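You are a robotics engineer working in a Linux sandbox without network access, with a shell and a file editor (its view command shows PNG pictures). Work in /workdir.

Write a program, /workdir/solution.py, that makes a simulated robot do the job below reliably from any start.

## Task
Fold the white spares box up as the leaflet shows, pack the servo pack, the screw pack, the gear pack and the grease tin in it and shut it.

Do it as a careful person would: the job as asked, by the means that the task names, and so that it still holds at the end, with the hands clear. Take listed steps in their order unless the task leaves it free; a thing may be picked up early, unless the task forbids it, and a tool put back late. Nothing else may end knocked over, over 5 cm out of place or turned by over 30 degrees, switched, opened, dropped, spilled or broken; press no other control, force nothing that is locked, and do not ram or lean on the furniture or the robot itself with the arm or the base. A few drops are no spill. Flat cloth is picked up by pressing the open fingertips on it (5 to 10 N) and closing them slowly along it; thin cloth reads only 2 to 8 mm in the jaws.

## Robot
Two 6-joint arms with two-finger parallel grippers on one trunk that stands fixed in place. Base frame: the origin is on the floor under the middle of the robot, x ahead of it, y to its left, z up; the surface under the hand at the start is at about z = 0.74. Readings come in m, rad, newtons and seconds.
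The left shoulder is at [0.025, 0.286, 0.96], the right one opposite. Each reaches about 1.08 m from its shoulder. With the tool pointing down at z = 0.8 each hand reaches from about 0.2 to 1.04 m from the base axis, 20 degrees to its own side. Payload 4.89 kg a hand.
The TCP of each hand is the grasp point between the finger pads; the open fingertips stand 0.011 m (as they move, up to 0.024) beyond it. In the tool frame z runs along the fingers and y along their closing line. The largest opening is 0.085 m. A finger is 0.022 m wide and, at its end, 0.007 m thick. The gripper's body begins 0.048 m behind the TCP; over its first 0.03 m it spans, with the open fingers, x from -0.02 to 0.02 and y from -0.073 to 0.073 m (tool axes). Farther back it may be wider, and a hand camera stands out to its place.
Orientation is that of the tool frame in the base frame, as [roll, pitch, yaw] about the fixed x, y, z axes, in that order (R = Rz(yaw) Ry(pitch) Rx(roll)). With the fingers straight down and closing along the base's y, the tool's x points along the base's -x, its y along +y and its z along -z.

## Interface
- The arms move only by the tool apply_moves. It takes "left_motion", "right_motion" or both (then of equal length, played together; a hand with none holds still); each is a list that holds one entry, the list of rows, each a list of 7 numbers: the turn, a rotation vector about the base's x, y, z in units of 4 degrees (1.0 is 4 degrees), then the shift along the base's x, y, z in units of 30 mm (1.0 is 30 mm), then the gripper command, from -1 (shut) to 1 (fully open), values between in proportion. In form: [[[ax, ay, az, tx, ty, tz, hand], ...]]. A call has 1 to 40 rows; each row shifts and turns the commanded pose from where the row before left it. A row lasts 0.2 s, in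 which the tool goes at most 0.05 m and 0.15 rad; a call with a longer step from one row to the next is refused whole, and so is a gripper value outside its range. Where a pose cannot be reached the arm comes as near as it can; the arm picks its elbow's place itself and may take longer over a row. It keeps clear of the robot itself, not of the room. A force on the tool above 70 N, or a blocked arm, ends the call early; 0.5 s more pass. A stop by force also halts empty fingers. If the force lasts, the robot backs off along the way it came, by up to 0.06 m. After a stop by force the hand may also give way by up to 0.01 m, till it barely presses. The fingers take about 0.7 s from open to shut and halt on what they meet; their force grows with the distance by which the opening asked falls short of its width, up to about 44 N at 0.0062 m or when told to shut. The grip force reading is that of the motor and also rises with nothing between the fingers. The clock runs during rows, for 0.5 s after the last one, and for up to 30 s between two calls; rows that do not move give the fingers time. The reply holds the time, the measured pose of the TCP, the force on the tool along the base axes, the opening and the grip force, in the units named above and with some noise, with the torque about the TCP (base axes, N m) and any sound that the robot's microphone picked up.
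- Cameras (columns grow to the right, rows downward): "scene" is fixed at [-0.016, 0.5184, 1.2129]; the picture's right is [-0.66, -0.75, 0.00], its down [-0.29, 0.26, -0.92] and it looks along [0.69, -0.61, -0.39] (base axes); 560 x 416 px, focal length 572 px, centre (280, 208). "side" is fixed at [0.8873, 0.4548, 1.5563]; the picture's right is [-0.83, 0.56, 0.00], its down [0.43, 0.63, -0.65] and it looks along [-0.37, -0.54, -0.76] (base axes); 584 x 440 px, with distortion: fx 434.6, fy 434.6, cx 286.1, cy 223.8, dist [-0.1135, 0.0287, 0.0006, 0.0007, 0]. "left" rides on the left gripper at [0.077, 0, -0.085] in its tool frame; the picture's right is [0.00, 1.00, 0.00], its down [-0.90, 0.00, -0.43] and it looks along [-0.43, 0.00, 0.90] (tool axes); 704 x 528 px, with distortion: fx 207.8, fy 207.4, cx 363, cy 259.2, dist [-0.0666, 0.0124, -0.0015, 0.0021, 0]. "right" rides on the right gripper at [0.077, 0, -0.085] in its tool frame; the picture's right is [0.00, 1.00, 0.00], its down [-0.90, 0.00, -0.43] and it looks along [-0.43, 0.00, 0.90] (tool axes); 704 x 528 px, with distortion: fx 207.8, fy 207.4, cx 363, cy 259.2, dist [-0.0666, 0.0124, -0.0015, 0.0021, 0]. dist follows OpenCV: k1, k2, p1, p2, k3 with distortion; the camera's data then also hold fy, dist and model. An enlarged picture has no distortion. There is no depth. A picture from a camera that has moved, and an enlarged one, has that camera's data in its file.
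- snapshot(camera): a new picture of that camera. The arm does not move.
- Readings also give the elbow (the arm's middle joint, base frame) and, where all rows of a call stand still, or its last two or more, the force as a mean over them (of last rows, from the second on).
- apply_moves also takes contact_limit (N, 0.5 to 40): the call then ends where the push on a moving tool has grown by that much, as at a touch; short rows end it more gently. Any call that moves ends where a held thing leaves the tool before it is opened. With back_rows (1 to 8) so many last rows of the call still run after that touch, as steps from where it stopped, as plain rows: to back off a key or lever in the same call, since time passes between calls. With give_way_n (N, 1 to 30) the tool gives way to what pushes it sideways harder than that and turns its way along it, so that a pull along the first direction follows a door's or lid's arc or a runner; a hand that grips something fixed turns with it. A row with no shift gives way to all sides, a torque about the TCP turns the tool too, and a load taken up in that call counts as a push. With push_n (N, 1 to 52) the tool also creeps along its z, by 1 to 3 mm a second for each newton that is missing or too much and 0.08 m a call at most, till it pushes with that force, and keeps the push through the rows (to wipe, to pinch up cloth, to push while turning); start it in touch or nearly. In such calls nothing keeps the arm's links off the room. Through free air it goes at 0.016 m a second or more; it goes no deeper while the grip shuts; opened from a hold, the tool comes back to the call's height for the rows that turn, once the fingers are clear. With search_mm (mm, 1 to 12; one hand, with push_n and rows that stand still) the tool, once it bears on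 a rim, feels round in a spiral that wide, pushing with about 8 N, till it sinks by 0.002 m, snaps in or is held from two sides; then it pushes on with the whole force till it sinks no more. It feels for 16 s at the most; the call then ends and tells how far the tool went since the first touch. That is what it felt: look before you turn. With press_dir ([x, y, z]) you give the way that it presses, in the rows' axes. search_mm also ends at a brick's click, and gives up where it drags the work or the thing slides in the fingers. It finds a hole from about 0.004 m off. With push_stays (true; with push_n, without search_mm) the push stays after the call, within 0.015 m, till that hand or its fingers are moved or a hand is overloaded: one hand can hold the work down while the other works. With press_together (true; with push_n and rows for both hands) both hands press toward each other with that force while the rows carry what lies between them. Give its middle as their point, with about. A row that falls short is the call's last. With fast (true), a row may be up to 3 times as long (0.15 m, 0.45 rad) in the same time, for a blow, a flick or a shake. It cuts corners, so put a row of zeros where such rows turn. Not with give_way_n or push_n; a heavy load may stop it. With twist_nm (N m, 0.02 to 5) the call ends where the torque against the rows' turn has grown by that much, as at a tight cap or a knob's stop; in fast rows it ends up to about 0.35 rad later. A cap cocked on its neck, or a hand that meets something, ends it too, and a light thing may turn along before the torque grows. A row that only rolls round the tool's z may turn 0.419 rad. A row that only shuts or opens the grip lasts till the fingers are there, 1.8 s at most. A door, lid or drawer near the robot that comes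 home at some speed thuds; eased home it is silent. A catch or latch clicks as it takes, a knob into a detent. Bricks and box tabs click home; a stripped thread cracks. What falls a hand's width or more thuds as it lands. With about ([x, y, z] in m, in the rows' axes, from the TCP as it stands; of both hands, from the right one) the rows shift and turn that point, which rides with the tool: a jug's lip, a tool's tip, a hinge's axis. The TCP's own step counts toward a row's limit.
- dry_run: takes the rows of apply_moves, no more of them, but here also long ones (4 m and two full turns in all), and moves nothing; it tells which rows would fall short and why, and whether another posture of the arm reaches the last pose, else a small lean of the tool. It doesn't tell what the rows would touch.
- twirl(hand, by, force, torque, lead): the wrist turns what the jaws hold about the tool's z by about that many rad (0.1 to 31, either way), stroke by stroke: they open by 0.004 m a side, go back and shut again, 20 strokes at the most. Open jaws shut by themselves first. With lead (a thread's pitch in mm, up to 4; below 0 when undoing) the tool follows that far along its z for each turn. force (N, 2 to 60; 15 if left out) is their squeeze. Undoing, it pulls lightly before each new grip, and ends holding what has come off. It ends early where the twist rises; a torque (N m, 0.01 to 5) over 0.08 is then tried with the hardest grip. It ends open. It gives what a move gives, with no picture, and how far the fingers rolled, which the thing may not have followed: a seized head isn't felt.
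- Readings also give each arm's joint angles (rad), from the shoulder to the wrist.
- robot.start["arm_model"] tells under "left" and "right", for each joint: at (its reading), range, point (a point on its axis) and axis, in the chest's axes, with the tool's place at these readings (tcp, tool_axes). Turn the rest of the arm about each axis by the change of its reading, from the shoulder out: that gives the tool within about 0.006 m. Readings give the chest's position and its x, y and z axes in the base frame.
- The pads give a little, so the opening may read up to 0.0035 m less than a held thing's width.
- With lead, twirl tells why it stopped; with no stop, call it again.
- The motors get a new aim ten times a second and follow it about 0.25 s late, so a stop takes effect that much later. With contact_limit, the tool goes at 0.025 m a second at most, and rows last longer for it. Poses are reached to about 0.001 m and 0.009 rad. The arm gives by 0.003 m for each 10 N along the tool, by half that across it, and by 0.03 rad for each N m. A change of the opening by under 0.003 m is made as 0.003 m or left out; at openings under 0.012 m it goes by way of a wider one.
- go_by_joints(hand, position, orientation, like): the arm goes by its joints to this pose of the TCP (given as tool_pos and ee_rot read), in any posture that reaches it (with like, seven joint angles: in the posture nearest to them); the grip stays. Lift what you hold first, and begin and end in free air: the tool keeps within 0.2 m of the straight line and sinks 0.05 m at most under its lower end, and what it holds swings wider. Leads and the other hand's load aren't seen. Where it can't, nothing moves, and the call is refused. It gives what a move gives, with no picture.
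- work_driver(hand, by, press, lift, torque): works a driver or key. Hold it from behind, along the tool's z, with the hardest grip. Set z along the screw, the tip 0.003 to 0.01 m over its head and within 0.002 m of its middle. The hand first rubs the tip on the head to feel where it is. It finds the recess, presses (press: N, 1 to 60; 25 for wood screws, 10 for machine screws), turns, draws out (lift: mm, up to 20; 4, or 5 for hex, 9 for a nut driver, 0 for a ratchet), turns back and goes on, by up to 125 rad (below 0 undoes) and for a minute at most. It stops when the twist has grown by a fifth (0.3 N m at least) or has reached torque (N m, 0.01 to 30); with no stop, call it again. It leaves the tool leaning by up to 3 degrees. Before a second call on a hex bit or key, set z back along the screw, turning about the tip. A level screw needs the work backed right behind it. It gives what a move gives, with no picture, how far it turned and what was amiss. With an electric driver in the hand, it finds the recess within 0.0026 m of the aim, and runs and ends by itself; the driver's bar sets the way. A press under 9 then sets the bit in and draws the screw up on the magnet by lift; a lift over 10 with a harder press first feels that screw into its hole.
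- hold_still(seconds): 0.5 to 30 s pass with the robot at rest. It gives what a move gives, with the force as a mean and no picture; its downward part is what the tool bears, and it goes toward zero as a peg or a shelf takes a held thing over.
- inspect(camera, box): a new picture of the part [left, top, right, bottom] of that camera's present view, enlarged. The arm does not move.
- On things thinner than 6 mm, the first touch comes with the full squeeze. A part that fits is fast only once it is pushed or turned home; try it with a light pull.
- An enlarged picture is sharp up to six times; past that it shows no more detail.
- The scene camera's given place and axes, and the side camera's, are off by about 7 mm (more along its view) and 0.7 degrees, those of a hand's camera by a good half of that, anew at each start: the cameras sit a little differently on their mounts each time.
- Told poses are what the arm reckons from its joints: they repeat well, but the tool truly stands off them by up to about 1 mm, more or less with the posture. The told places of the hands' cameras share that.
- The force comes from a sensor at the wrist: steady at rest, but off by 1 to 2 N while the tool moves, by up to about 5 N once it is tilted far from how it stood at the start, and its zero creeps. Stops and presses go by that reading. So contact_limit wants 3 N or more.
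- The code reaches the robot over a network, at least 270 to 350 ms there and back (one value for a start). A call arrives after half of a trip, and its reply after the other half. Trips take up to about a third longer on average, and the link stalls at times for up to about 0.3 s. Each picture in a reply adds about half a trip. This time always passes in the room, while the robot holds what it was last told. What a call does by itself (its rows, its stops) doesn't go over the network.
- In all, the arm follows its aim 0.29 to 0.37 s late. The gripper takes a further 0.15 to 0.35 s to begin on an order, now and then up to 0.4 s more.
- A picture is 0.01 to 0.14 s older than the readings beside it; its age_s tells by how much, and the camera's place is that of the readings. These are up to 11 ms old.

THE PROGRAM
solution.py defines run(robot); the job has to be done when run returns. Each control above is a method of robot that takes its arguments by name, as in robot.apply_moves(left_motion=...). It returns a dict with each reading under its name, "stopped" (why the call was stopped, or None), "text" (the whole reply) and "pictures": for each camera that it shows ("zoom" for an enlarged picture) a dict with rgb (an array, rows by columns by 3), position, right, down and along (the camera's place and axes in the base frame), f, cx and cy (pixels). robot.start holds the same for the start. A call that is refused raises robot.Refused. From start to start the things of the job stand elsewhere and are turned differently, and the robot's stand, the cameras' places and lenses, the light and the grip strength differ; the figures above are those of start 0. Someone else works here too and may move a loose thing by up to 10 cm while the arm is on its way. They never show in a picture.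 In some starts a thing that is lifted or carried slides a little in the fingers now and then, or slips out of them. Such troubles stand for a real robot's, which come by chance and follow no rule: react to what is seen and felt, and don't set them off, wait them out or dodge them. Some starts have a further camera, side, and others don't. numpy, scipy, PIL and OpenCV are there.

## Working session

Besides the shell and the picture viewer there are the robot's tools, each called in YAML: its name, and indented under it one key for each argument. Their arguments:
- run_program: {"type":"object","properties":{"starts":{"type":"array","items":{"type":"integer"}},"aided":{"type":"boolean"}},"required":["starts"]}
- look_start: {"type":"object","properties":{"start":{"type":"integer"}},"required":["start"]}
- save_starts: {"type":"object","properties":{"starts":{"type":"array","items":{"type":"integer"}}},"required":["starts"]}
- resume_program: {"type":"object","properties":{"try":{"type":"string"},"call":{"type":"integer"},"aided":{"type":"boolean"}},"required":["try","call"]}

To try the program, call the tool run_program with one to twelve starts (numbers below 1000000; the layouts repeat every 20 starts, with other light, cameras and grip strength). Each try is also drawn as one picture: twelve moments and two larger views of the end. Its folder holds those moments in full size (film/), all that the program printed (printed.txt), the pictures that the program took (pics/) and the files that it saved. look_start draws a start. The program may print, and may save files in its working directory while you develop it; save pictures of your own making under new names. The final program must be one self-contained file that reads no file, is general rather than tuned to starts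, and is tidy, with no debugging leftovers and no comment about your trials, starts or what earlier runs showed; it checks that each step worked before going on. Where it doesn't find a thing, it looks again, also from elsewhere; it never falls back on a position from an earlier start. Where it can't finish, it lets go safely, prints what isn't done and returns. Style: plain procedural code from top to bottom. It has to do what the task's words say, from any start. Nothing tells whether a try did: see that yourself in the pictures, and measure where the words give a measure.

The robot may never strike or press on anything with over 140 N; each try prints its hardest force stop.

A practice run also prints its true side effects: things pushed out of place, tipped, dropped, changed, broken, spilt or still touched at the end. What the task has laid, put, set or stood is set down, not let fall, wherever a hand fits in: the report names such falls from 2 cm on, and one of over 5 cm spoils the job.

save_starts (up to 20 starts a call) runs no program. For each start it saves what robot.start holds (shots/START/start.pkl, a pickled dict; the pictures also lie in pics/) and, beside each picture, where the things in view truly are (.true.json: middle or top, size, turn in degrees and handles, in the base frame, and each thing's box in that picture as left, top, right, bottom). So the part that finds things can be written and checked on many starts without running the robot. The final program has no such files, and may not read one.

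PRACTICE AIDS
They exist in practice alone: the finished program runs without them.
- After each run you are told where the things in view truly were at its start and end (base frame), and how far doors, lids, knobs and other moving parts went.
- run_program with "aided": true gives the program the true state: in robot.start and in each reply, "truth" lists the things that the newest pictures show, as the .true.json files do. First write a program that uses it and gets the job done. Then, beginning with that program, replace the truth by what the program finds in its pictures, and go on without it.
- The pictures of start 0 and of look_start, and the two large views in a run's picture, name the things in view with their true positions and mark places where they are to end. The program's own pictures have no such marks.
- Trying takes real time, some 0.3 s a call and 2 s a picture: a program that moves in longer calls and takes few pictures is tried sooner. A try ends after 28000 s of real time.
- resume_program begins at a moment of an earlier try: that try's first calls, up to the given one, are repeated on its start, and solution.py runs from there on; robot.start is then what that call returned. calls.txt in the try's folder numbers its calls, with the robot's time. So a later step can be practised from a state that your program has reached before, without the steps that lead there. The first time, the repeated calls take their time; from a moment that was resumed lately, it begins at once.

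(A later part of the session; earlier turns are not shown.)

View /workdir/runs/051_start2/film.png

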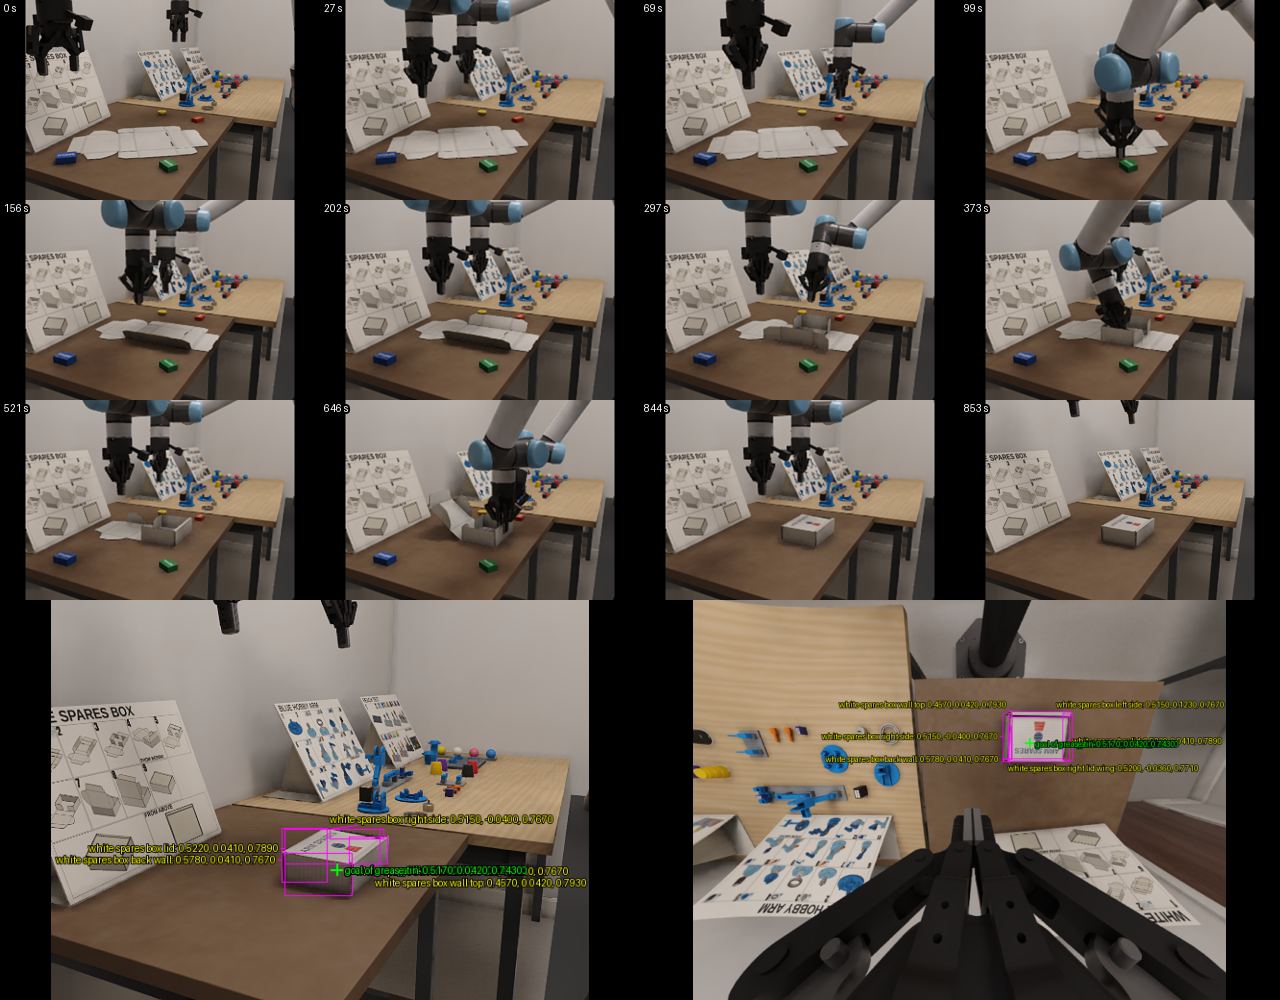

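```bash
cd /workdir; wc -l src/*.py; cat src/g_shut.py src/h_run.py
```

```text
  115 src/a_model.py
  189 src/b_arms.py
  273 src/c_vision.py
  136 src/d_look.py
  245 src/e_things.py
  411 src/f_fold.py
   96 src/g_shut.py
   66 src/h_run.py
   80 src/z_debug.py
 1611 total


# ---------------------------------------------------------------- shutting

def rising(angle):
    """The direction in the box's middle plane that rises at an angle from its Y."""
    return np.array([0, *cs(angle)])


def on_cover(wall, lid, distance, flap=0.0, down_flap=0.0):
    """A point of the lid's outer face, or of its flap's, and the outward normal there."""
    normal = rising(wall + lid + flap - 90)
    point = [0, 61.5, 1.5] + 51.5 * rising(wall) + distance * rising(wall + lid) + down_flap * rising(wall + lid + flap)
    return point + 1.5 * normal, normal


def behind(y, z, lean, toward=90):
    """The right fingertips' front edge at a point of the box's middle plane, the wrist leaning back."""
    return tip((0, y, z), tool(0, lean, toward), edge=(0, 7))


def before(y, z, lean):
    """The left fingertips' far edge at a point of the box's middle plane, the wrist leaning forward."""
    return tip((0, y, z), tool(-90, lean), edge=(-11, 0))


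def at_corner(wall, off=0.0):
    """The right fingers against the corner between lid and flap."""
    (_, y, z), _ = on_cover(wall, 0, 114)
    lap, lean = np.interp(wall, [38, 76], [22, 12]), np.interp(wall, [38, 76], [15, 29])
    return behind(y - lap * cs(lean)[1] + off, z - lap * cs(lean)[0], lean)


def at_lid(wall, lid, distance, lean, off):
    point, normal = on_cover(wall, lid, distance)
    return behind(*(point + off * normal)[1:], lean)


def at_flap(lid, flap, off=0.0):
    point, normal = on_cover(90, lid, 113, flap, 27)
    lean = np.interp(90 + lid + flap, [190, 265], [2, 8])
    return tip(point + off * normal, tool_along([-0.1, -np.tan(np.radians(lean)), 1], -90), edge=(-11, 0))


def swing_lid_over():
    """The right hand brings back wall and lid up and over, the left keeps the box from sliding."""
    first = int(S["folds"]["back wall"]) - 2
    (_, y, z), _ = on_cover(first, 0, 114)
    travel({"left": before(-85, 115, 35), "right": behind(y + 28, z + 72, 0)}, z + 72)
    move({"left": before(-75, 49, 35), "right": at_corner(first, 22)})
    settle(*HANDS)
    move({"left": before(-62.5, 46, 36)}, step=5)
    path = [at_corner(wall) for wall in range(first, 77, 4)]
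    path += [at_lid(76, 0, distance, np.interp(distance, [45, 100], [38, 31]), -1) for distance in range(100, 44, -11)]
    path += [at_lid(wall, 0, 45, 38, -2) for wall in range(76, 91, 2)]
    move({"right": path + [at_lid(90, lid, 45, np.interp(lid, [0, 60], [38, 25]), -2.5) for lid in range(0, 58, 3)]})
    dbg_state("57")  #D


def tuck_flap():
    """The left hand bends the flap in and leads it down behind the front wall."""
    move({"left": [before(-75, 46, 36), before(-130, 60, 30), before(-130, 150, 10), at_flap(55, 48, 30)]})
    settle("left")
    move({"left": [at_flap(55, 48, 10), at_flap(56, 50), at_flap(58, 56), at_flap(60, 62), at_flap(62, 70)]}, step=5)
    move({"right": [at_lid(90, 57, 45, 25, 12), behind(75, 75, 30), behind(72, 46, 30), behind(61, 46, 30)]}, step=10)
    dbg_state("behind")  #D
    move({"left": [at_flap(62 + (flap - 70) / 17, flap, -2 * (flap - 70) / 33) for flap in range(70, 104, 3)]})
    dbg_state("flap")  #D
    move({"left": [at_flap(lid, 103 - (lid - 64) / 3, -2) for lid in range(64, 77)]})
    move({"left": raised(S["aim"]["left"], -4)}, step=2)
    dbg("  in", force("left")); dbg_state("in")  #D


def press_lid():
    """The right hand takes over on top of the lid, the left comes away and presses its front edge flush."""
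    move({"right": [behind(70, 46, 30), behind(70, 80, 30), behind(8, 90, 28, 70)]}, step=10)
    move({"right": behind(8, 72, 28, 70)}, step=3)
    dbg_state("held")  #D
    away = turn(UP, S["box"][2])
    move({"left": [shifted(S["aim"]["left"], away @ [0, y, z]) for y, z in ((0, 5), (-4, 8), (-20, 12), (-30, 50))]}, step=3)
    move({"right": behind(8, 58, 28, 70)}, step=2)
    dbg("  58", force("right")); dbg_state("58")  #D
    move({"left": [before(-44, 95, 0), before(-44, 62, 0)]})
    move({"left": before(-44, 52, 0)}, step=2)
    dbg("  flush", force("left"))  #D
    move({"left": before(-70, 130, 0), "right": behind(30, 130, 28, 70)}, step=10)


def shut_lid():
    swing_lid_over()
    tuck_flap()
    press_lid()
    S["folds"].update({"back wall": 88, "lid": 92, "flap": 88, ("wing", -1): 92, ("wing", 1): 92, ("ear", -1, 1): 90, ("ear", 1, 1): 90})
    look({"lid": (92, 0, 95)})
    if S["folds"]["lid"] < 86:
        raise Failed("the lid is not shut")


# ---------------------------------------------------------------- the job

def let_go():
    """Set down what is carried, open the jaws a little and lift both hands clear."""
    settle(*HANDS)
    hand, S["carrying"], S["bearing"] = S["carrying"], None, {}
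    if hand:
        move({hand: raised(S["aim"][hand], 25 - S["aim"][hand][0][2])}, step=5, contact_limit=8)
    move({hand: [asking(S["aim"][hand], min(85, opening(hand) + 10))] * 3 for hand in HANDS})
    move({hand: raised(S["aim"][hand], max(0.0, 200 - S["aim"][hand][0][2])) for hand in HANDS}, step=15)


def carefully(step, *arguments):
    """Do a step; if it is upset, lift the hands, look again and begin it anew."""
    if dbg_stage(step, *arguments): return  #D
    S["unmoved"] = False
    for _ in range(4):
        try:
            return step(*arguments)
        except Upset as trouble:
            print("Trouble: %s." % trouble)
            before = S["box"]
            let_go()
            look()
            S["unmoved"] = abs(S["box"] - before).max() < 3
    raise Failed("a step was upset again and again")


def run(robot):
    S.update(robot=robot, reading=robot.start, box=np.zeros(3), folds=dict.fromkeys(PANELS, 0.0), things={}, bearing={},
             mounts={camera: np.zeros(7) for camera in HANDS + ("scene",)}, clicks=0, carrying=None, clear=115.0)
    if "left_tool_pos" not in robot.start: S["reading"] = robot.hold_still(seconds=0.5)  #D
    S["aim"] = {hand: (*measured(hand), opening(hand)) for hand in HANDS}
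    to_do = ["fold the box", *("pack the " + name for name in THINGS), "shut the lid"]
    try:
        dbg_resume()  #D
        survey()
        carefully(raise_first_side)
        carefully(slide_blank)
        carefully(raise_second_side)
        carefully(set_sides)
        for s in (1, -1):
            carefully(fold_ears, s)
        carefully(square_sides)
        carefully(fold_front)
        carefully(secure_roll)
        for s in (1, -1):
            carefully(fold_wing, s)
        carefully(fold_flap)
        carefully(fold_back_wall)
        to_do.pop(0)
        for name in THINGS:
            carefully(pack, name)
            to_do.pop(0)
        carefully(shut_lid)
        dbg_state("end")  #D
        print("The box is folded, packed and shut.")
    except (Failed, robot.Refused) as trouble:
        print("Not done: %s (%s)." % (", ".join(to_do), trouble))
        dbg_state("failed")  #D
        try:
            let_go()
        except (Failed, robot.Refused) as trouble:
            print("The hands could not be lifted clear: %s." % trouble)
```

```bash
cd /workdir; cat src/f_fold.py
```

```text
# ---------------------------------------------------------------- folding

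def outward(s):
    return 90 - 90 * s


def press(hand, point, axes, edge=(11, 0), depth=11):
    """Hold the card down on the table with the shut fingertips."""
    height = 3 if edge[0] else 6
    travel({hand: tip((*point, 110), axes, edge=edge)})
    lower(hand, tip((*point, height + 4), axes, edge=edge))
    if bear(hand, tip((*point, height), axes, edge=edge), depth) < 10:
        raise Upset("the card is not felt under the hand")
    confirm_box(OTHER[hand])


def clear_around():
    clear_zones(work_zones(S["box"]), -4)


def at_edge(crease, out, distance, height, facing=1):
    """The upright fingers' flat side at a distance from a crease; facing -1 has the camera inward."""
    return tip(np.array([*crease, height]) + distance * level(out), tool(out if facing > 0 else out - 180), edge=(-11 * facing, 0))


def lift_edge(hand, crease, out, length, top, bite, facing=1, least_bite=None):
    """Raise a flat panel: the fingers push lightly on its cut edge and take it up by friction."""
    travel({hand: at_edge(crease, out, length + 7, 90, facing)})
    lower(hand, at_edge(crease, out, length + 7, 8, facing))
    settle(hand)
    free, way = force(hand), turn(UP, S["box"][2]) @ level(out)
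    overhangs = room(to_table(np.array([*crease, 0]) + length * level(out))).min() < 0
    for low in (-4.0 if overhangs else -1.5, 0.8):
        move({hand: [at_edge(crease, out, length + 6, low, facing)] + [at_edge(crease, out, length - 4, low, facing)] * 2}, step=3)
        short = (measured(hand)[0] - at_edge(crease, out, length, low, facing)[0]) @ way
        dbg("  edge off %.1f felt %.1f" % (short, (force(hand) - free) @ way))  #D
        if short < 1.5 or low > 0:
            break
        # The fingers have met the table's edge before the card's.
        move({hand: [at_edge(crease, out, length + 10, z, facing) for z in (low, 3)]}, step=3)
    if (force(hand) - free) @ way > 2.5:
        move({hand: [at_edge(crease, out, short + length * cs(a)[0] - np.interp(a, [4, 20], [bite, least_bite or bite]),
                             low + (length + 1) * cs(a)[1], facing) for a in range(0, top + 1, 4)]})
    dbg("  end %.1f" % ((force(hand) - free) @ way))  #D
    if (force(hand) - free) @ way > 2.5:
        return True
    move({hand: shifted(S["aim"][hand], 8 * way)}, step=4)
    return False


def against(crease, out, length, angle, reach, facing=1, lean=0.0):
    """The fingers pushing a raised panel to an angle: on its edge up to upright, then on its face."""
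    c, s = cs(angle)
    if angle <= 90:
        return at_edge(crease, out, length * c + 1.5 * s, min(reach - 3, max(3, length * s - 10)), facing)
    point = np.array([*crease, 1.5 + reach * s - 1.5 * c]) + (reach * c + 1.5 * s) * level(out)
    return tip(point, tool(out if facing > 0 else out - 180, lean), edge=(-11 * facing, 0))


def fold_panel(hand, name, crease, out, length, top, bite, facing=1):
    """Lift a panel, get behind it and push it over to an angle, so that its crease keeps some of it."""
    reach = 35 if length > 50 else 31
    if S["folds"][name] < 12:
        if not lift_edge(hand, crease, out, length, 52, bite, facing):
            return
    else:
        travel({hand: at_edge(crease, out, length + 17, 90, facing)})
    path = [at_edge(crease, out, length + 17, z, facing) for z in (40, 6)]
    angles = [*range(15, top, 6), *[top] * 6, *range(top, 80, -15)]
    path += [against(crease, out, length, a, reach, facing, np.clip(min((a - 110) / 2, 178 - a), 0, 10)) for a in angles]
    move({hand: path + [at_edge(crease, out, length, z, facing) for z in (55, 100)]})


def side_hands(sides):
    """The side to lift, the hand for it, and where and how the other hand holds the floor down."""
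    options = []
    for s in sides:
        for hand in HANDS:
            lifts = [at_edge((81.5 * s, 0), outward(s), d, z) for d, z in ((68, 0), (58, 90), (-12, 35))]
            for twist in (0, 30, -30, 60, -60, 90, -90):
                way = outward(-s) + twist
                point, axes = (-42 * s, 30 * cs(way)[1]), tool(way, 25)
                holds = [tip((*point, z), axes, edge=(11, 0)) for z in (0, 110)]
                uncrossed = SIDE[hand] * (holds[0][0] - 242 * holds[0][1][:, 2] - lifts[2][0])[1]
                options.append((min(ease(hand, lifts), ease(OTHER[hand], holds), uncrossed - 60, 40) - 0.1 * abs(twist), s, hand, point, axes))
    return max(options, key=lambda option: option[0])[1:]


def raise_side(sides):
    """Stand one of these sides up."""
    for bite in (4, 4.5, 5.5, 3.5):
        s = side_hands(sides)[0]
        clear_zones(slide_zones() + [block(130 * s, 178 * s, -20, 20, S["box"])], -4)
        s, hand, point, axes = side_hands([s])
        press(OTHER[hand], point, axes)
        fold_panel(hand, ("side", s), (81.5 * s, 0), outward(s), 51.3, 110, bite)
        look({("side", s): (60, 0, 90)})
        if S["folds"]["side", s] > 45:
            return
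        sides = [s]
    raise Failed("a side could not be raised")


def higher_side():
    return max(HAND, key=lambda s: S["folds"]["side", s])


def raise_first_side():
    look()
    clear_zones(slide_zones(), 8)
    raise_side(list(HAND))


def raise_second_side():
    calibrate(take(*HANDS))
    rest(*HANDS)
    raise_side([-higher_side()])


def slide_path(start, goal):
    """Places of the blank on its way: first its middle is brought over, then it is turned about that."""
    a, b = to_table((0, 49, 0), start), to_table((0, 49, 0), goal)
    spin = wrap(goal[2] - start[2])
    stations = [(a + (b - a) * k, start[2]) for k in np.linspace(0, 1, 2 + int(np.linalg.norm(b - a) / 12))]
    stations += [(b, start[2] + spin * k) for k in np.linspace(0, 1, 2 + int(abs(spin) / 4))]
    return [np.array([*(middle - 49 * level(yaw + 90))[:2], yaw]) for middle, yaw in stations]


def slide_zones():
    return [hull(outline(place)) for place in slide_path(S["box"], S["work"])] + work_zones(S["work"])


def off_place():
    return np.hypot(*(S["box"] - S["work"])[:2]) > 9 or abs(wrap(S["box"][2] - S["work"][2])) > 4


def slide_blank():
    """Take the blank by its raised side and slide it to the working place."""
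    s = higher_side()
    for _ in range(5):
        if not off_place():
            return
        clear_zones(slide_zones(), -4)
        c, sn = cs(S["folds"]["side", s])
        middle = s * (81.5 + (24.5 * c / sn + 51.3 * c) / 2)
        path = [place for place in slide_path(S["box"], S["work"]) if abs(place[2] - S["box"][2]) < 92]
        options = [(hand, camera) for hand in HANDS for camera in (90, -90)]
        margins = [ease(hand, [tip((middle, 0, z), tool(camera), frame=place) for place in path for z in (26, 110)])
                   for hand, camera in options]
        hand, camera = options[np.argmax(margins)]
        make_way(OTHER[hand])
        travel({hand: tip((middle, 0, 100), tool(camera), 50)})
        lower(hand, tip((middle, 0, 26), tool(camera), 50))
        move({hand: [tip((middle, 0, z), tool(camera), gap) for gap, z in ((35, 26), (20, 26), (0, 26), (0, 27), (0, 29), (0, 29))]})
        dbg("  pinched", opening(hand), force(hand))  #D
        move({hand: [tip((middle, 0, 29), tool(camera), frame=place) for place in path]}, carrying=True)
        position, axes, _ = S["aim"][hand]
        yaw = wrap(np.degrees(np.arctan2(axes[1, 0], axes[0, 0])) - camera)
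        S["box"] = np.array([*(position - middle * level(yaw))[:2], yaw])
        move({hand: [tip((middle, 0, z), tool(camera), gap) for gap, z in ((12, 28), (20, 27), (35, 27), (50, 27), (50, 27), (50, 100))]})
        look({("side", s): (60, 30, 90)})
    if off_place():
        raise Failed("the blank could not be slid to the working place")


def at_side(s, angle, lean, off=1.5):
    c, sn = cs(angle)
    return tip((s * (81.5 + 38 * c + off * sn), 0, 1.5 + 38 * sn - off * c), tool(outward(s), lean), edge=(-11, 0))


def push_sides(top, lean, wait=0):
    """Push both sides in together, each hand balancing the other."""
    first = min(S["folds"]["side", s] for s in HAND) - 8
    travel({hand: raised(at_side(s, first, lean, 12), 70) for s, hand in HAND.items()})
    angles = [*np.arange(first, top, 5), *[top] * 4]
    move({hand: [at_side(s, first, lean, 12)] + [at_side(s, a, lean) for a in angles] for s, hand in HAND.items()})
    if wait:
        S["reading"] = S["robot"].hold_still(seconds=wait)
    move({hand: [at_side(s, a, lean) for a in np.arange(top, 68, -8)] + [raised(at_side(s, 68, lean, 4), z) for z in (0, 70)]
          for s, hand in HAND.items()})


def set_sides():
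    """Crease both sides far past upright, so that they stay upright."""
    for top in (158, 163, 167):
        clear_around()
        push_sides(top, 20, 15)
        look({**{("side", s): (85, 50, 100) for s in HAND}, **{("ear", s, e): (-20, -35, 5) for s in HAND for e in (-1, 1)}})
        if min(S["folds"]["side", s] for s in HAND) > 81:
            return
    raise Failed("the sides do not stay up")


def square_sides():
    """Folding the ears draws the sides out a little; push them upright again."""
    for top in (93, 105, 120):
        push_sides(top, 10)
        look({("side", s): (90, 70, 100) for s in HAND})
        if min(S["folds"]["side", s] for s in HAND) > 87:
            return
    raise Failed("the sides do not stand upright")


def at_ear(s, e, angle, off=1.5):
    """The fingertips behind an ear that is folded to an angle, near its lower edge."""
    up = np.array([s * cs(88)[0], 0, cs(88)[1]])
    inward, along = np.array([-s * cs(88)[1], 0, cs(88)[0]]), np.array([0, e, 0.0])
    c, sn = cs(angle)
    normal = sn * along - c * inward
    point = [s * 81.5, e * 58.8, 1.5] + 12 * up + 40 * (c * along + sn * inward) + off * normal
    return touching(point, normal, tool_along(up * cs(16)[0] + normal * cs(16)[1], outward(s)))


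def fold_ears(s):
    """Fold in both ears of a side."""
    hand, ends = HAND[s], [1, -1]
    for top in (155, 160, 165):
        clear_around()
        press(OTHER[hand], (-40 * s, 0), tool(outward(-s), 25))
        for e in ends:
            travel({hand: raised(at_ear(s, e, -24, 14), 70)}, 85)
            angles = [*range(-20, top, 5), *[top] * 6, *range(top, 80, -15)]
            move({hand: [at_ear(s, e, -24, 12)] + [at_ear(s, e, a) for a in angles] + [raised(at_ear(s, e, 76, 6), z) for z in (0, 70)]})
        look({**{("ear", s, e): (84, -20, 100) for e in ends}, ("side", s): (87, 70, 100)})
        ends = [e for e in ends if S["folds"]["ear", s, e] < 65]
        if not ends:
            return
    raise Failed("an ear does not stay in")


def astride(outer, height, gap, x=0, s=1, ask=None):
    """The jaws across the front wall, the outer finger's pad at Y = outer."""
    return tip((x, outer + gap / 2, height), tool(outward(s)), gap, ask=ask)


def on_front_arc(angle):
    """The jaws holding the inner wall upright over the front wall at an angle."""
    (c, s), (ct, st) = cs(angle), cs(60 + angle / 3)
    return astride(-61.5 - 51.5 * c - 6 * ct, 27.8 + 51.5 * s + 6 * st - min(4, angle / 8), 0)


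def raise_front(bite):
    """Lift the inner wall, take it in the jaws and stand the front wall up by it."""
    lift_edge("right", (0, -116), -90, 51.7, 64, bite, least_bite=bite - 1.5)
    if S["aim"]["right"][0][2] > 50:
        move({"right": tip((0, -185, 55), tool(-90))})
    travel({"right": astride(-185, 75, 70)}, 75)
    move({"right": astride(-172, 8, 70)})
    move({"right": [astride(-160, 12, 70), astride(-145, 25, 70), astride(-130, 32, 60), astride(-117.5, 33, 40)]}, step=6)
    move({"right": [astride(-117.5, 33, gap) for gap in (32, 24, 16, 10, 4)] + [astride(-116, 33, 0)] * 3})
    dbg("  pinched", opening("right")); dbg_state("pinched")  #D
    held = opening("right") > 0.8
    if held:
        move({"right": [on_front_arc(a) for a in [*range(0, 91, 5), *[90] * 5, 70, 55]]})
    wide = asking(S["aim"]["right"], 42)
    move({"right": [wide, wide, raised(wide, 55)]}, step=10)
    return held


def over_top(angle):
    """The right fingertips on the inner wall, turned inward by an angle from upright."""
    c, s = cs(angle)
    normal = np.array([0, -c, s])
    return touching([48, -58.5 + 40 * s, 54 + 40 * c] + 1.5 * normal, normal, tool(0, 12))


def roll_inner_wall():
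    """Push the inner wall over the ears and down, and squeeze it against the front wall."""
    travel({"right": tip((48, -150, 120), tool(0, 12))}, 120)
    move({"right": tip((48, -150, 75), tool(0, 12))})
    move({"right": [tip((48, -90, 78), tool(0, 12))] + [over_top(a) for a in range(30, 141, 5)]}, step=6)
    dbg_state("over")  #D
    unbear("left")
    travel({"left": astride(-85, 110, 72, -35, -1)}, 110)
    move({"left": [astride(-85, 110, 72, -35, -1), astride(-85, 22, 72, -35, -1)]})
    move({"left": [astride(-63.5, 22, 54, -35, -1), astride(-63.5, 9, 54, -35, -1)]}, step=3)
    move({"left": [astride(-63.3, 9, gap, -35, -1) for gap in range(51, 26, -3) for _ in range(2)]})
    dbg_state("27")  #D


def on_roll(height, gap, lean=0.0):
    """The left jaws across the roll, the outer fingertip on the front wall; a lean lifts the inner one."""
    return tip((-10, -63.5, height), tool(180, lean, -90), gap, edge=(0, -gap / 2))


def roll_again():
    """For a roll that has sprung open: one finger pushes the front wall upright, the other draws the inner wall down."""
    press("right", (38, 15), tool(0, 25), depth=17)
    arc = [astride(-63.5 - 53 * cs(a)[0], 53 * cs(a)[1] - 11, min(85, 130 - 0.7 * a), -10, -1) for a in range(30, 91, 6)]
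    travel({"left": raised(arc[0], 70)})
    lower("left", arc[0])
    move({"left": arc})
    dbg_state("upright")  #D
    move({"left": [on_roll(42, gap, 16) for gap in (67, 67, 61, 55, 48, 48)]})
    dbg_state("48")  #D
    move({"left": [on_roll(*pose) for pose in ((42, 46, 8), (38, 42, 0), (29, 36, 0), (22, 30, 0), (9, 27, 0))]}, step=3)
    dbg_state("27")  #D
    unbear("right")


def press_roll(grip, x, lean, depth):
    """While the left jaws hold the roll shut, press on its top and ease them, so that the tabs drop in their slots."""
    move({"right": [tip((x, -58, 63), tool(0, lean))] * 2})
    settle("right")
    bear("right", tip((x, -58, 57), tool(0, lean)), depth)
    for gap in (0, 11):
        move({"left": [asking(grip, gap)] * 5})
    dbg("  clicks", S["clicks"]); dbg_state("click")  #D
    unbear("right")


def click_tabs(held_at, pressed_at, lean):
    """Squeeze the roll shut and press it until both tabs click."""
    grip = astride(-63, 10, 9, held_at, -1, ask=0)
    travel({"right": tip((pressed_at, -58, 100), tool(0, lean))}, 100)
    move({"left": [astride(-63.2, 9, gap, held_at, -1) for gap in (23, 19, 15)]})
    for shift, depth in ((0, 14), (-8, 17), (5, 17), (-4, 20), (0, 20)):
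        move({"left": [grip] * 4})
        dbg("  squeezed", opening("left")); dbg_state("squeezed")  #D
        if opening("left") > 25:
            break
        press_roll(grip, pressed_at + shift, lean, depth)
        if S["clicks"] >= 2:
            break
    move({"left": [asking(grip, 85)] * 5})


def secure_roll(expected=None):
    """See that the front roll holds by itself, and close it again if it does not."""
    S["folds"].update({"wall top": 83, "inner wall": 97, ("ear", -1, -1): 90, ("ear", 1, -1): 90})
    for tries_left in (3, 2, 1, 0):
        look({**(expected or {}), "front wall": (90, 40, 90)})
        if S["folds"]["front wall"] < 78:
            S["clicks"] = 0
        if S["clicks"] >= 2:
            return
        if tries_left:
            roll_again()
            click_tabs(-10, 58, 22)
    raise Failed("the tabs of the front wall do not hold")


def fold_front():
    """Front wall up, wall top over, inner wall down until its tabs click."""
    S["clicks"] = 0
    for bite in (3, 4, 5, 4, None):
        if bite is None:
            raise Failed("the front wall could not be raised")
        clear_around()
        press("left", (-20, -5), tool(180, 25, 90), edge=(0, 0), depth=16)
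        if raise_front(bite):
            break
        look()
    dbg_state("front up")  #D
    roll_inner_wall()
    click_tabs(-35, 45, 10)


def fold_wing(s):
    """Crease a wing of the lid so that it stands a little past upright."""
    for bite in (4, 4.5, 5.5, 3.5):
        clear_around()
        press(HAND[-s], (-20 * s, 180), tool(outward(-s), 25))
        fold_panel(HAND[s], ("wing", s), (76.6 * s, 183), outward(s), 43.7, 174, bite)
        look({("wing", s): (95, 0, 110)})
        if S["folds"]["wing", s] > 86:
            return
    raise Failed("a wing of the lid does not stay up")


def fold_flap():
    """Crease the flap of the lid."""
    for bite in (4, 4.5, 5.5, 3.5):
        clear_around()
        press("left", (-35, 170), tool(180, 25))
        fold_panel("right", "flap", (30, 226.3), 90, 42.3, 100, bite, facing=-1)
        look({"flap": (48, 0, 80)})
        if S["folds"]["flap"] > 38:
            return
    raise Failed("the flap of the lid could not be creased")


def rocked(pose, angle):
    """A pose carried along as the box is tipped back about its rear crease and drawn forward."""
    swing, pivot = turn(level(S["box"][2]), -angle), to_table((0, 61.5, 1.5))
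    draw = turn(UP, S["box"][2]) @ [0, -120 * angle / 88, 0.5 * min(angle, 1)]
    return pivot + swing @ (pose[0] - pivot) + draw, swing @ pose[1], pose[2]


def fold_back_wall():
    """Crease the back wall by tipping the box onto it, the lid lying on the table."""
    for _ in range(3):
        clear_around()
        make_way("right")
        travel({"left": astride(-73.5, 100, 30, -10, -1)})
        lower("left", astride(-73.5, 25, 30, -10, -1))
        grip = astride(-63, 25, 9, -10, -1, ask=0)
        move({"left": [grip] * 4})
        if 6 < opening("left") < 13:
            move({"left": [rocked(grip, a) for a in [*range(0, 89, 4), *[88] * 8, *range(84, -1, -4)]]}, carrying=True)
            move({"left": grip}, step=10)
            travel({"right": tip((55, -58, 100), tool(0, 22))})
            press_roll(grip, 55, 22, 15)
        move({"left": [asking(S["aim"]["left"], 85)] * 5})
        S["clear"] = 165.0
        secure_roll({"back wall": (35, 0, 60), "lid": (3, 0, 5)})
        if S["folds"]["back wall"] > 30:
            return
    raise Failed("the back wall could not be creased")
```

```bash
cd /workdir; cat src/a_model.py src/b_arms.py
```

```text
"""Fold the white spares box from its flat blank, pack the four things in it and shut it.

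Lengths are in mm and angles in degrees. The box frame has its origin on the table under the
middle of the box's floor, X to the box's right, Y toward its lid and Z up. The table frame is
the robot's base frame raised to the table top.
"""
import re

import cv2
import numpy as np
from scipy.ndimage import map_coordinates
from scipy.optimize import least_squares
from scipy.spatial.transform import Rotation

TABLE_HEIGHT = 740.0
HANDS = ("left", "right")
HAND = {-1: "left", 1: "right"}
SIDE = {"left": -1, "right": 1}
OTHER = {"left": "right", "right": "left"}
UP = np.array([0.0, 0.0, 1.0])

# The things in their order of packing: length, width, height, colour, place in the box.
THINGS = {
    "servo pack": (52, 36, 20, "blue", (-29, -21)),
    "screw pack": (46, 30, 17, "red", (-30, 24)),
    "gear pack": (42, 32, 17, "green", (33, -21)),
    "grease tin": (39, 39, 17, "yellow", (33, 23)),
}


def mirrored(half):
    return half + [(-x, y) for x, y in reversed(half)]


# The blank's panels: parent, a point of the crease, the way from the crease outward, outline.
PANELS = {
    "floor": (None, (0, 0), 0, mirrored([(81.5, -61.5), (81.5, 61.5)])),
    "front wall": ("floor", (0, -61.5), -90, mirrored([(82.8, -113), (82.8, -61.5)])),
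    "wall top": ("front wall", (0, -113), -90, mirrored([(78.7, -119), (78.7, -113)])),
    "inner wall": ("wall top", (0, -119), -90, mirrored(
        [(27, -167.7), (29, -170.7), (61, -170.7), (63, -167.7), (75.9, -167.7), (78.8, -119)])),
    "back wall": ("floor", (0, 61.5), 90, mirrored([(81.5, 61.5), (81.5, 113)])),
    "lid": ("back wall", (0, 113), 90, mirrored([(78.2, 113), (78.2, 226.5)])),
    "flap": ("lid", (0, 226.5), 90, mirrored([(72.6, 226.5), (60.9, 268.8)])),
}
for s in (-1, 1):
    PANELS["side", s] = ("floor", (81.5 * s, 0), 90 - 90 * s, [
        (s * x, y) for x, y in ((81.5, -58.8), (132.8, -58.8), (132.8, 58.8), (81.5, 58.8))])
    PANELS["wing", s] = ("lid", (77 * s, 0), 90 - 90 * s, [
        (s * x, y) for x, y in ((77, 119.5), (86, 121), (95, 127.7), (104, 137.7), (112, 150.7),
                                (120.3, 166.3), (120.3, 202.8), (77, 219.8))])
    for e in (-1, 1):
        PANELS["ear", s, e] = (("side", s), (0, 58.8 * e), 90 * e, [
            (s * x, e * y) for x, y in ((84.5, 58.8), (130.8, 58.8), (130.8, 97.5), (120.7, 117.5), (84.5, 117.5))])

# What the program knows at the moment.
S = {}


class Failed(Exception):
    """A step that could not be done."""


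class Upset(Failed):
    """A step that was broken off by something unforeseen, and may be begun again."""


def cs(angle):
    return np.cos(np.radians(angle)), np.sin(np.radians(angle))


def level(azimuth):
    return np.array([*cs(azimuth), 0.0])


def unit(v):
    return np.asarray(v, float) / np.linalg.norm(v)


def wrap(angle):
    return (angle + 180) % 360 - 180


def turn(axis, angle):
    return Rotation.from_rotvec(np.radians(angle) * np.asarray(axis, float)).as_matrix()


def to_table(points, place=None):
    x, y, yaw = S["box"] if place is None else place
    return np.asarray(points, float) @ turn(UP, yaw).T + [x, y, 0]


def to_box(points, place=None):
    x, y, yaw = S["box"] if place is None else place
    return (np.asarray(points, float) - [x, y, 0]) @ turn(UP, yaw)


def panel_frames(place, folds):
    """For each panel, the turn and shift that take it from the flat blank to the table frame."""
    frames = {"floor": (turn(UP, place[2]), np.array([place[0], place[1], 0.0]))}
    for name, (parent, crease, outward, _) in PANELS.items():
        if parent:
            R, t = frames[parent]
            fold, pivot = turn(level(outward - 90), folds[name]), np.array([*crease, 1.5])
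            frames[name] = (R @ fold, t + R @ (pivot - fold @ pivot))
    return frames


def card_faces(place, folds):
    """The card as polygons in the table frame: both faces of each panel and its cut edges."""
    faces = []
    for name, (R, t) in panel_frames(place, folds).items():
        low, high = (np.array([(x, y, z) for x, y in PANELS[name][3]]) @ R.T + t for z in (0, 3))
        faces += [low, high] + [np.array([low[i - 1], low[i], high[i], high[i - 1]]) for i in range(len(low))]
    return faces


# ---------------------------------------------------------------- arms
# A pose is the TCP's place and axes in the table frame and the opening asked of the jaws.

def measured(hand):
    reading = S["reading"]
    return (np.array(reading[hand + "_tool_pos"]) * 1000 - TABLE_HEIGHT * UP,
            Rotation.from_euler("xyz", reading[hand + "_ee_rot"]).as_matrix())


def opening(hand):
    return S["reading"][hand + "_finger_gap"] * 1000


def force(hand):
    return np.array(S["reading"][hand + "_force"])


def settle(*hands):
    """Count the next moves from where the hands are measured to be."""
    for hand in hands:
        S["aim"][hand] = (*measured(hand), S["aim"][hand][2])


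def tool(camera, lean=0.0, toward=None):
    """Fingers down, the camera toward an azimuth; the wrist leans that way or toward another."""
    upright = np.column_stack([level(camera), np.cross(-UP, level(camera)), -UP])
    return turn(level((camera if toward is None else toward) + 90), lean) @ upright


def tool_along(up, camera):
    """The wrist in the direction up from the fingertips, the camera toward an azimuth."""
    z = -unit(up)
    x = unit(level(camera) - z * (level(camera) @ z))
    return np.column_stack([x, np.cross(z, x), z])


def finger_length(gap):
    """How far the fingertips stand beyond the TCP at this opening."""
    return np.sqrt(57.5 ** 2 - (gap / 2 - 5.7) ** 2) - 33


def tip(point, axes, gap=0.0, edge=(0, 0), ask=None, frame=None):
    """The pose that puts the fingertips' middle, or a point beside it (edge), at a point of the box."""
    frame = S["box"] if frame is None else frame
    R = turn(UP, frame[2]) @ axes
    return to_table(point, frame) - R @ [*edge, finger_length(gap)], R, gap if ask is None else ask


def touching(point, normal, axes):
    """The pose in which the shut fingertips just touch a face at a point."""
    x, y, _ = abs(axes.T @ normal)
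    return tip(point + normal * (11 * x + 7 * y), axes)


def shifted(pose, by):
    return pose[0] + by, pose[1], pose[2]


def raised(pose, by):
    return shifted(pose, by * UP)


def asking(pose, gap):
    return pose[0], pose[1], gap


def viewing(x, y, height, camera=180):
    """The pose in which a hand's camera stands at that height over a point of the table."""
    return np.array([x, y, height]) - tool(camera) @ [77, 0, -85], tool(camera), 0.0


def posture(hand, pose):
    """How much farther the arm could stretch in this pose, and the turn of its last joint."""
    s = -SIDE[hand]
    x, _, z = pose[1].T
    wrist = pose[0] - 242 * z - [60, 420 * s, 960 - TABLE_HEIGHT]
    pan = np.degrees(np.arctan2(wrist[1], wrist[0]) + s * np.arcsin(134 / max(134, np.hypot(*wrist[:2]))))
    link = unit(np.cross(z, level(pan + 90)))
    joint = wrist - 100 * link
    return 817 - np.hypot(joint @ level(pan), joint[2]), np.degrees(np.arctan2(np.cross(-link, x) @ z, -link @ x))


def ease(hand, poses):
    """The least margin to the arm's limits over these poses; below 0 one is out of reach."""
    return min(min(stretch - 12, 2 * (165 - abs(roll))) for stretch, roll in (posture(hand, p) for p in poses))


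def steps_through(paths, step):
    """Each hand's poses, row by row, through the given ones."""
    rows = {hand: [] for hand in paths}
    now = {hand: S["aim"][hand] for hand in paths}
    for i in range(max(len(path) for path in paths.values())):
        new = {hand: path[min(i, len(path) - 1)] for hand, path in paths.items()}
        shift = {hand: new[hand][0] - now[hand][0] for hand in paths}
        spin = {hand: np.degrees(Rotation.from_matrix(new[hand][1] @ now[hand][1].T).as_rotvec()) for hand in paths}
        count = max(1, *(int(np.ceil(max(np.linalg.norm(shift[h]) / step, np.linalg.norm(spin[h]) / 7))) for h in paths))
        for hand in paths:
            rows[hand] += [(now[hand][0] + shift[hand] * k / count, turn(spin[hand], k / count) @ now[hand][1], new[hand][2])
                           for k in range(1, count + 1)]
        now = new
    return rows


def play(rows, **options):
    """One call of apply_moves; returns why it stopped, if it did."""
    motions = {}
    for hand, poses in rows.items():
        motions[hand + "_motion"] = [[
            [*(np.degrees(Rotation.from_matrix(b[1] @ a[1].T).as_rotvec()) / 4).tolist(), *((b[0] - a[0]) / 30).tolist(),
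             float(np.clip(b[2] / 42.5 - 1, -1, 1))] for a, b in zip([S["aim"][hand]] + poses, poses)]]
    S["reading"] = reply = S["robot"].apply_moves(**motions, **options)
    dbg_reply(reply)  #D
    for hand, poses in rows.items():
        S["aim"][hand] = poses[-1]
    S["clicks"] += sum(line.count("click") for line in reply["text"].split("\n") if line.startswith("heard"))
    if reply["stopped"] or "out of reach" in reply["text"]:
        settle(*HANDS)
        return reply["stopped"] or "a pose is out of reach"
    return None


def move(paths, step=40.0, carrying=False, **options):
    """Take the hands through their poses together. Returns False if a touch, or the loss of what
    is carried, ended the move early."""
    rows = steps_through({hand: path if isinstance(path, list) else [path] for hand, path in paths.items()}, step)
    while any(rows.values()):
        stop = play({hand: poses[:40] for hand, poses in rows.items()}, **options)
        done = 40
        if stop and "held thing" in stop and not carrying:
            done = int(re.search(r"row (\d+)", stop).group(1)) - 1
            for hand in rows:
                S["aim"][hand] = asking(S["aim"][hand], rows[hand][done][2])
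        elif stop and ("held thing" in stop or "contact_limit" in options):
            return False
        elif stop:
            raise Upset(stop)
        rows = {hand: poses[done:] for hand, poses in rows.items()}
        if stop:
            rows = steps_through(rows, step)
    return True


def spin_between(hand, start, goal):
    """The turn about the vertical from one pose to another, the way round that the wrist allows."""
    roll = posture(hand, goal)[1] - posture(hand, start)[1]
    change = goal[1] @ start[1].T
    return wrap(np.degrees(np.arctan2(change[1, 0] - change[0, 1], change[0, 0] + change[1, 1])) + roll) - roll


def travel(goals, clear=None):
    """Go through free air: up to a clear height, over to the goals and down to them."""
    height = (S["clear"] if clear is None else clear) + finger_length(0)
    paths = {}
    for hand, goal in goals.items():
        start, over = (raised(pose, max(0.0, height - pose[0][2])) for pose in (S["aim"][hand], goal))
        if ease(hand, [over]) < 0 and over[0][2] > goal[0][2]:
            over = shifted(over, -level(0) * (over[0][2] - goal[0][2]))
        spin = spin_between(hand, start, over)
        halfway = Rotation.from_matrix([turn(UP, spin / 2) @ start[1], turn(UP, -spin / 2) @ over[1]]).mean().as_matrix()
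        paths[hand] = [start, ((start[0] + over[0]) / 2, halfway, goal[2]), over, goal]
    move(paths)
    settle(*goals)


def lower(hand, pose):
    """Come down, feeling, to a pose that should be free."""
    if not move({hand: pose}, step=10, contact_limit=12):
        raise Upset("something is in the way of the %s hand" % hand)


def bear(hand, pose, depth):
    """From a pose just over the card, press straight down with about 2 N for each mm of depth."""
    before = force(hand)
    outward = unit((pose[0] - [60, -420 * SIDE[hand], 0]) * [1, 1, 0])
    down = shifted(pose, -depth * (0.22 * outward + UP))
    move({hand: [pose, down]}, step=4)
    move({hand: shifted(down, (force(hand) - before) * [0.18, 0.18, 0])})
    S["bearing"][hand] = pose
    dbg("bear", force(hand) - before)  #D
    return (force(hand) - before)[2]


def unbear(*hands):
    """Ease off the hands that press, the way they came."""
    paths = {hand: raised(S["bearing"].pop(hand), 3) for hand in hands if hand in S["bearing"]}
    if paths:
        move(paths, step=4)
```

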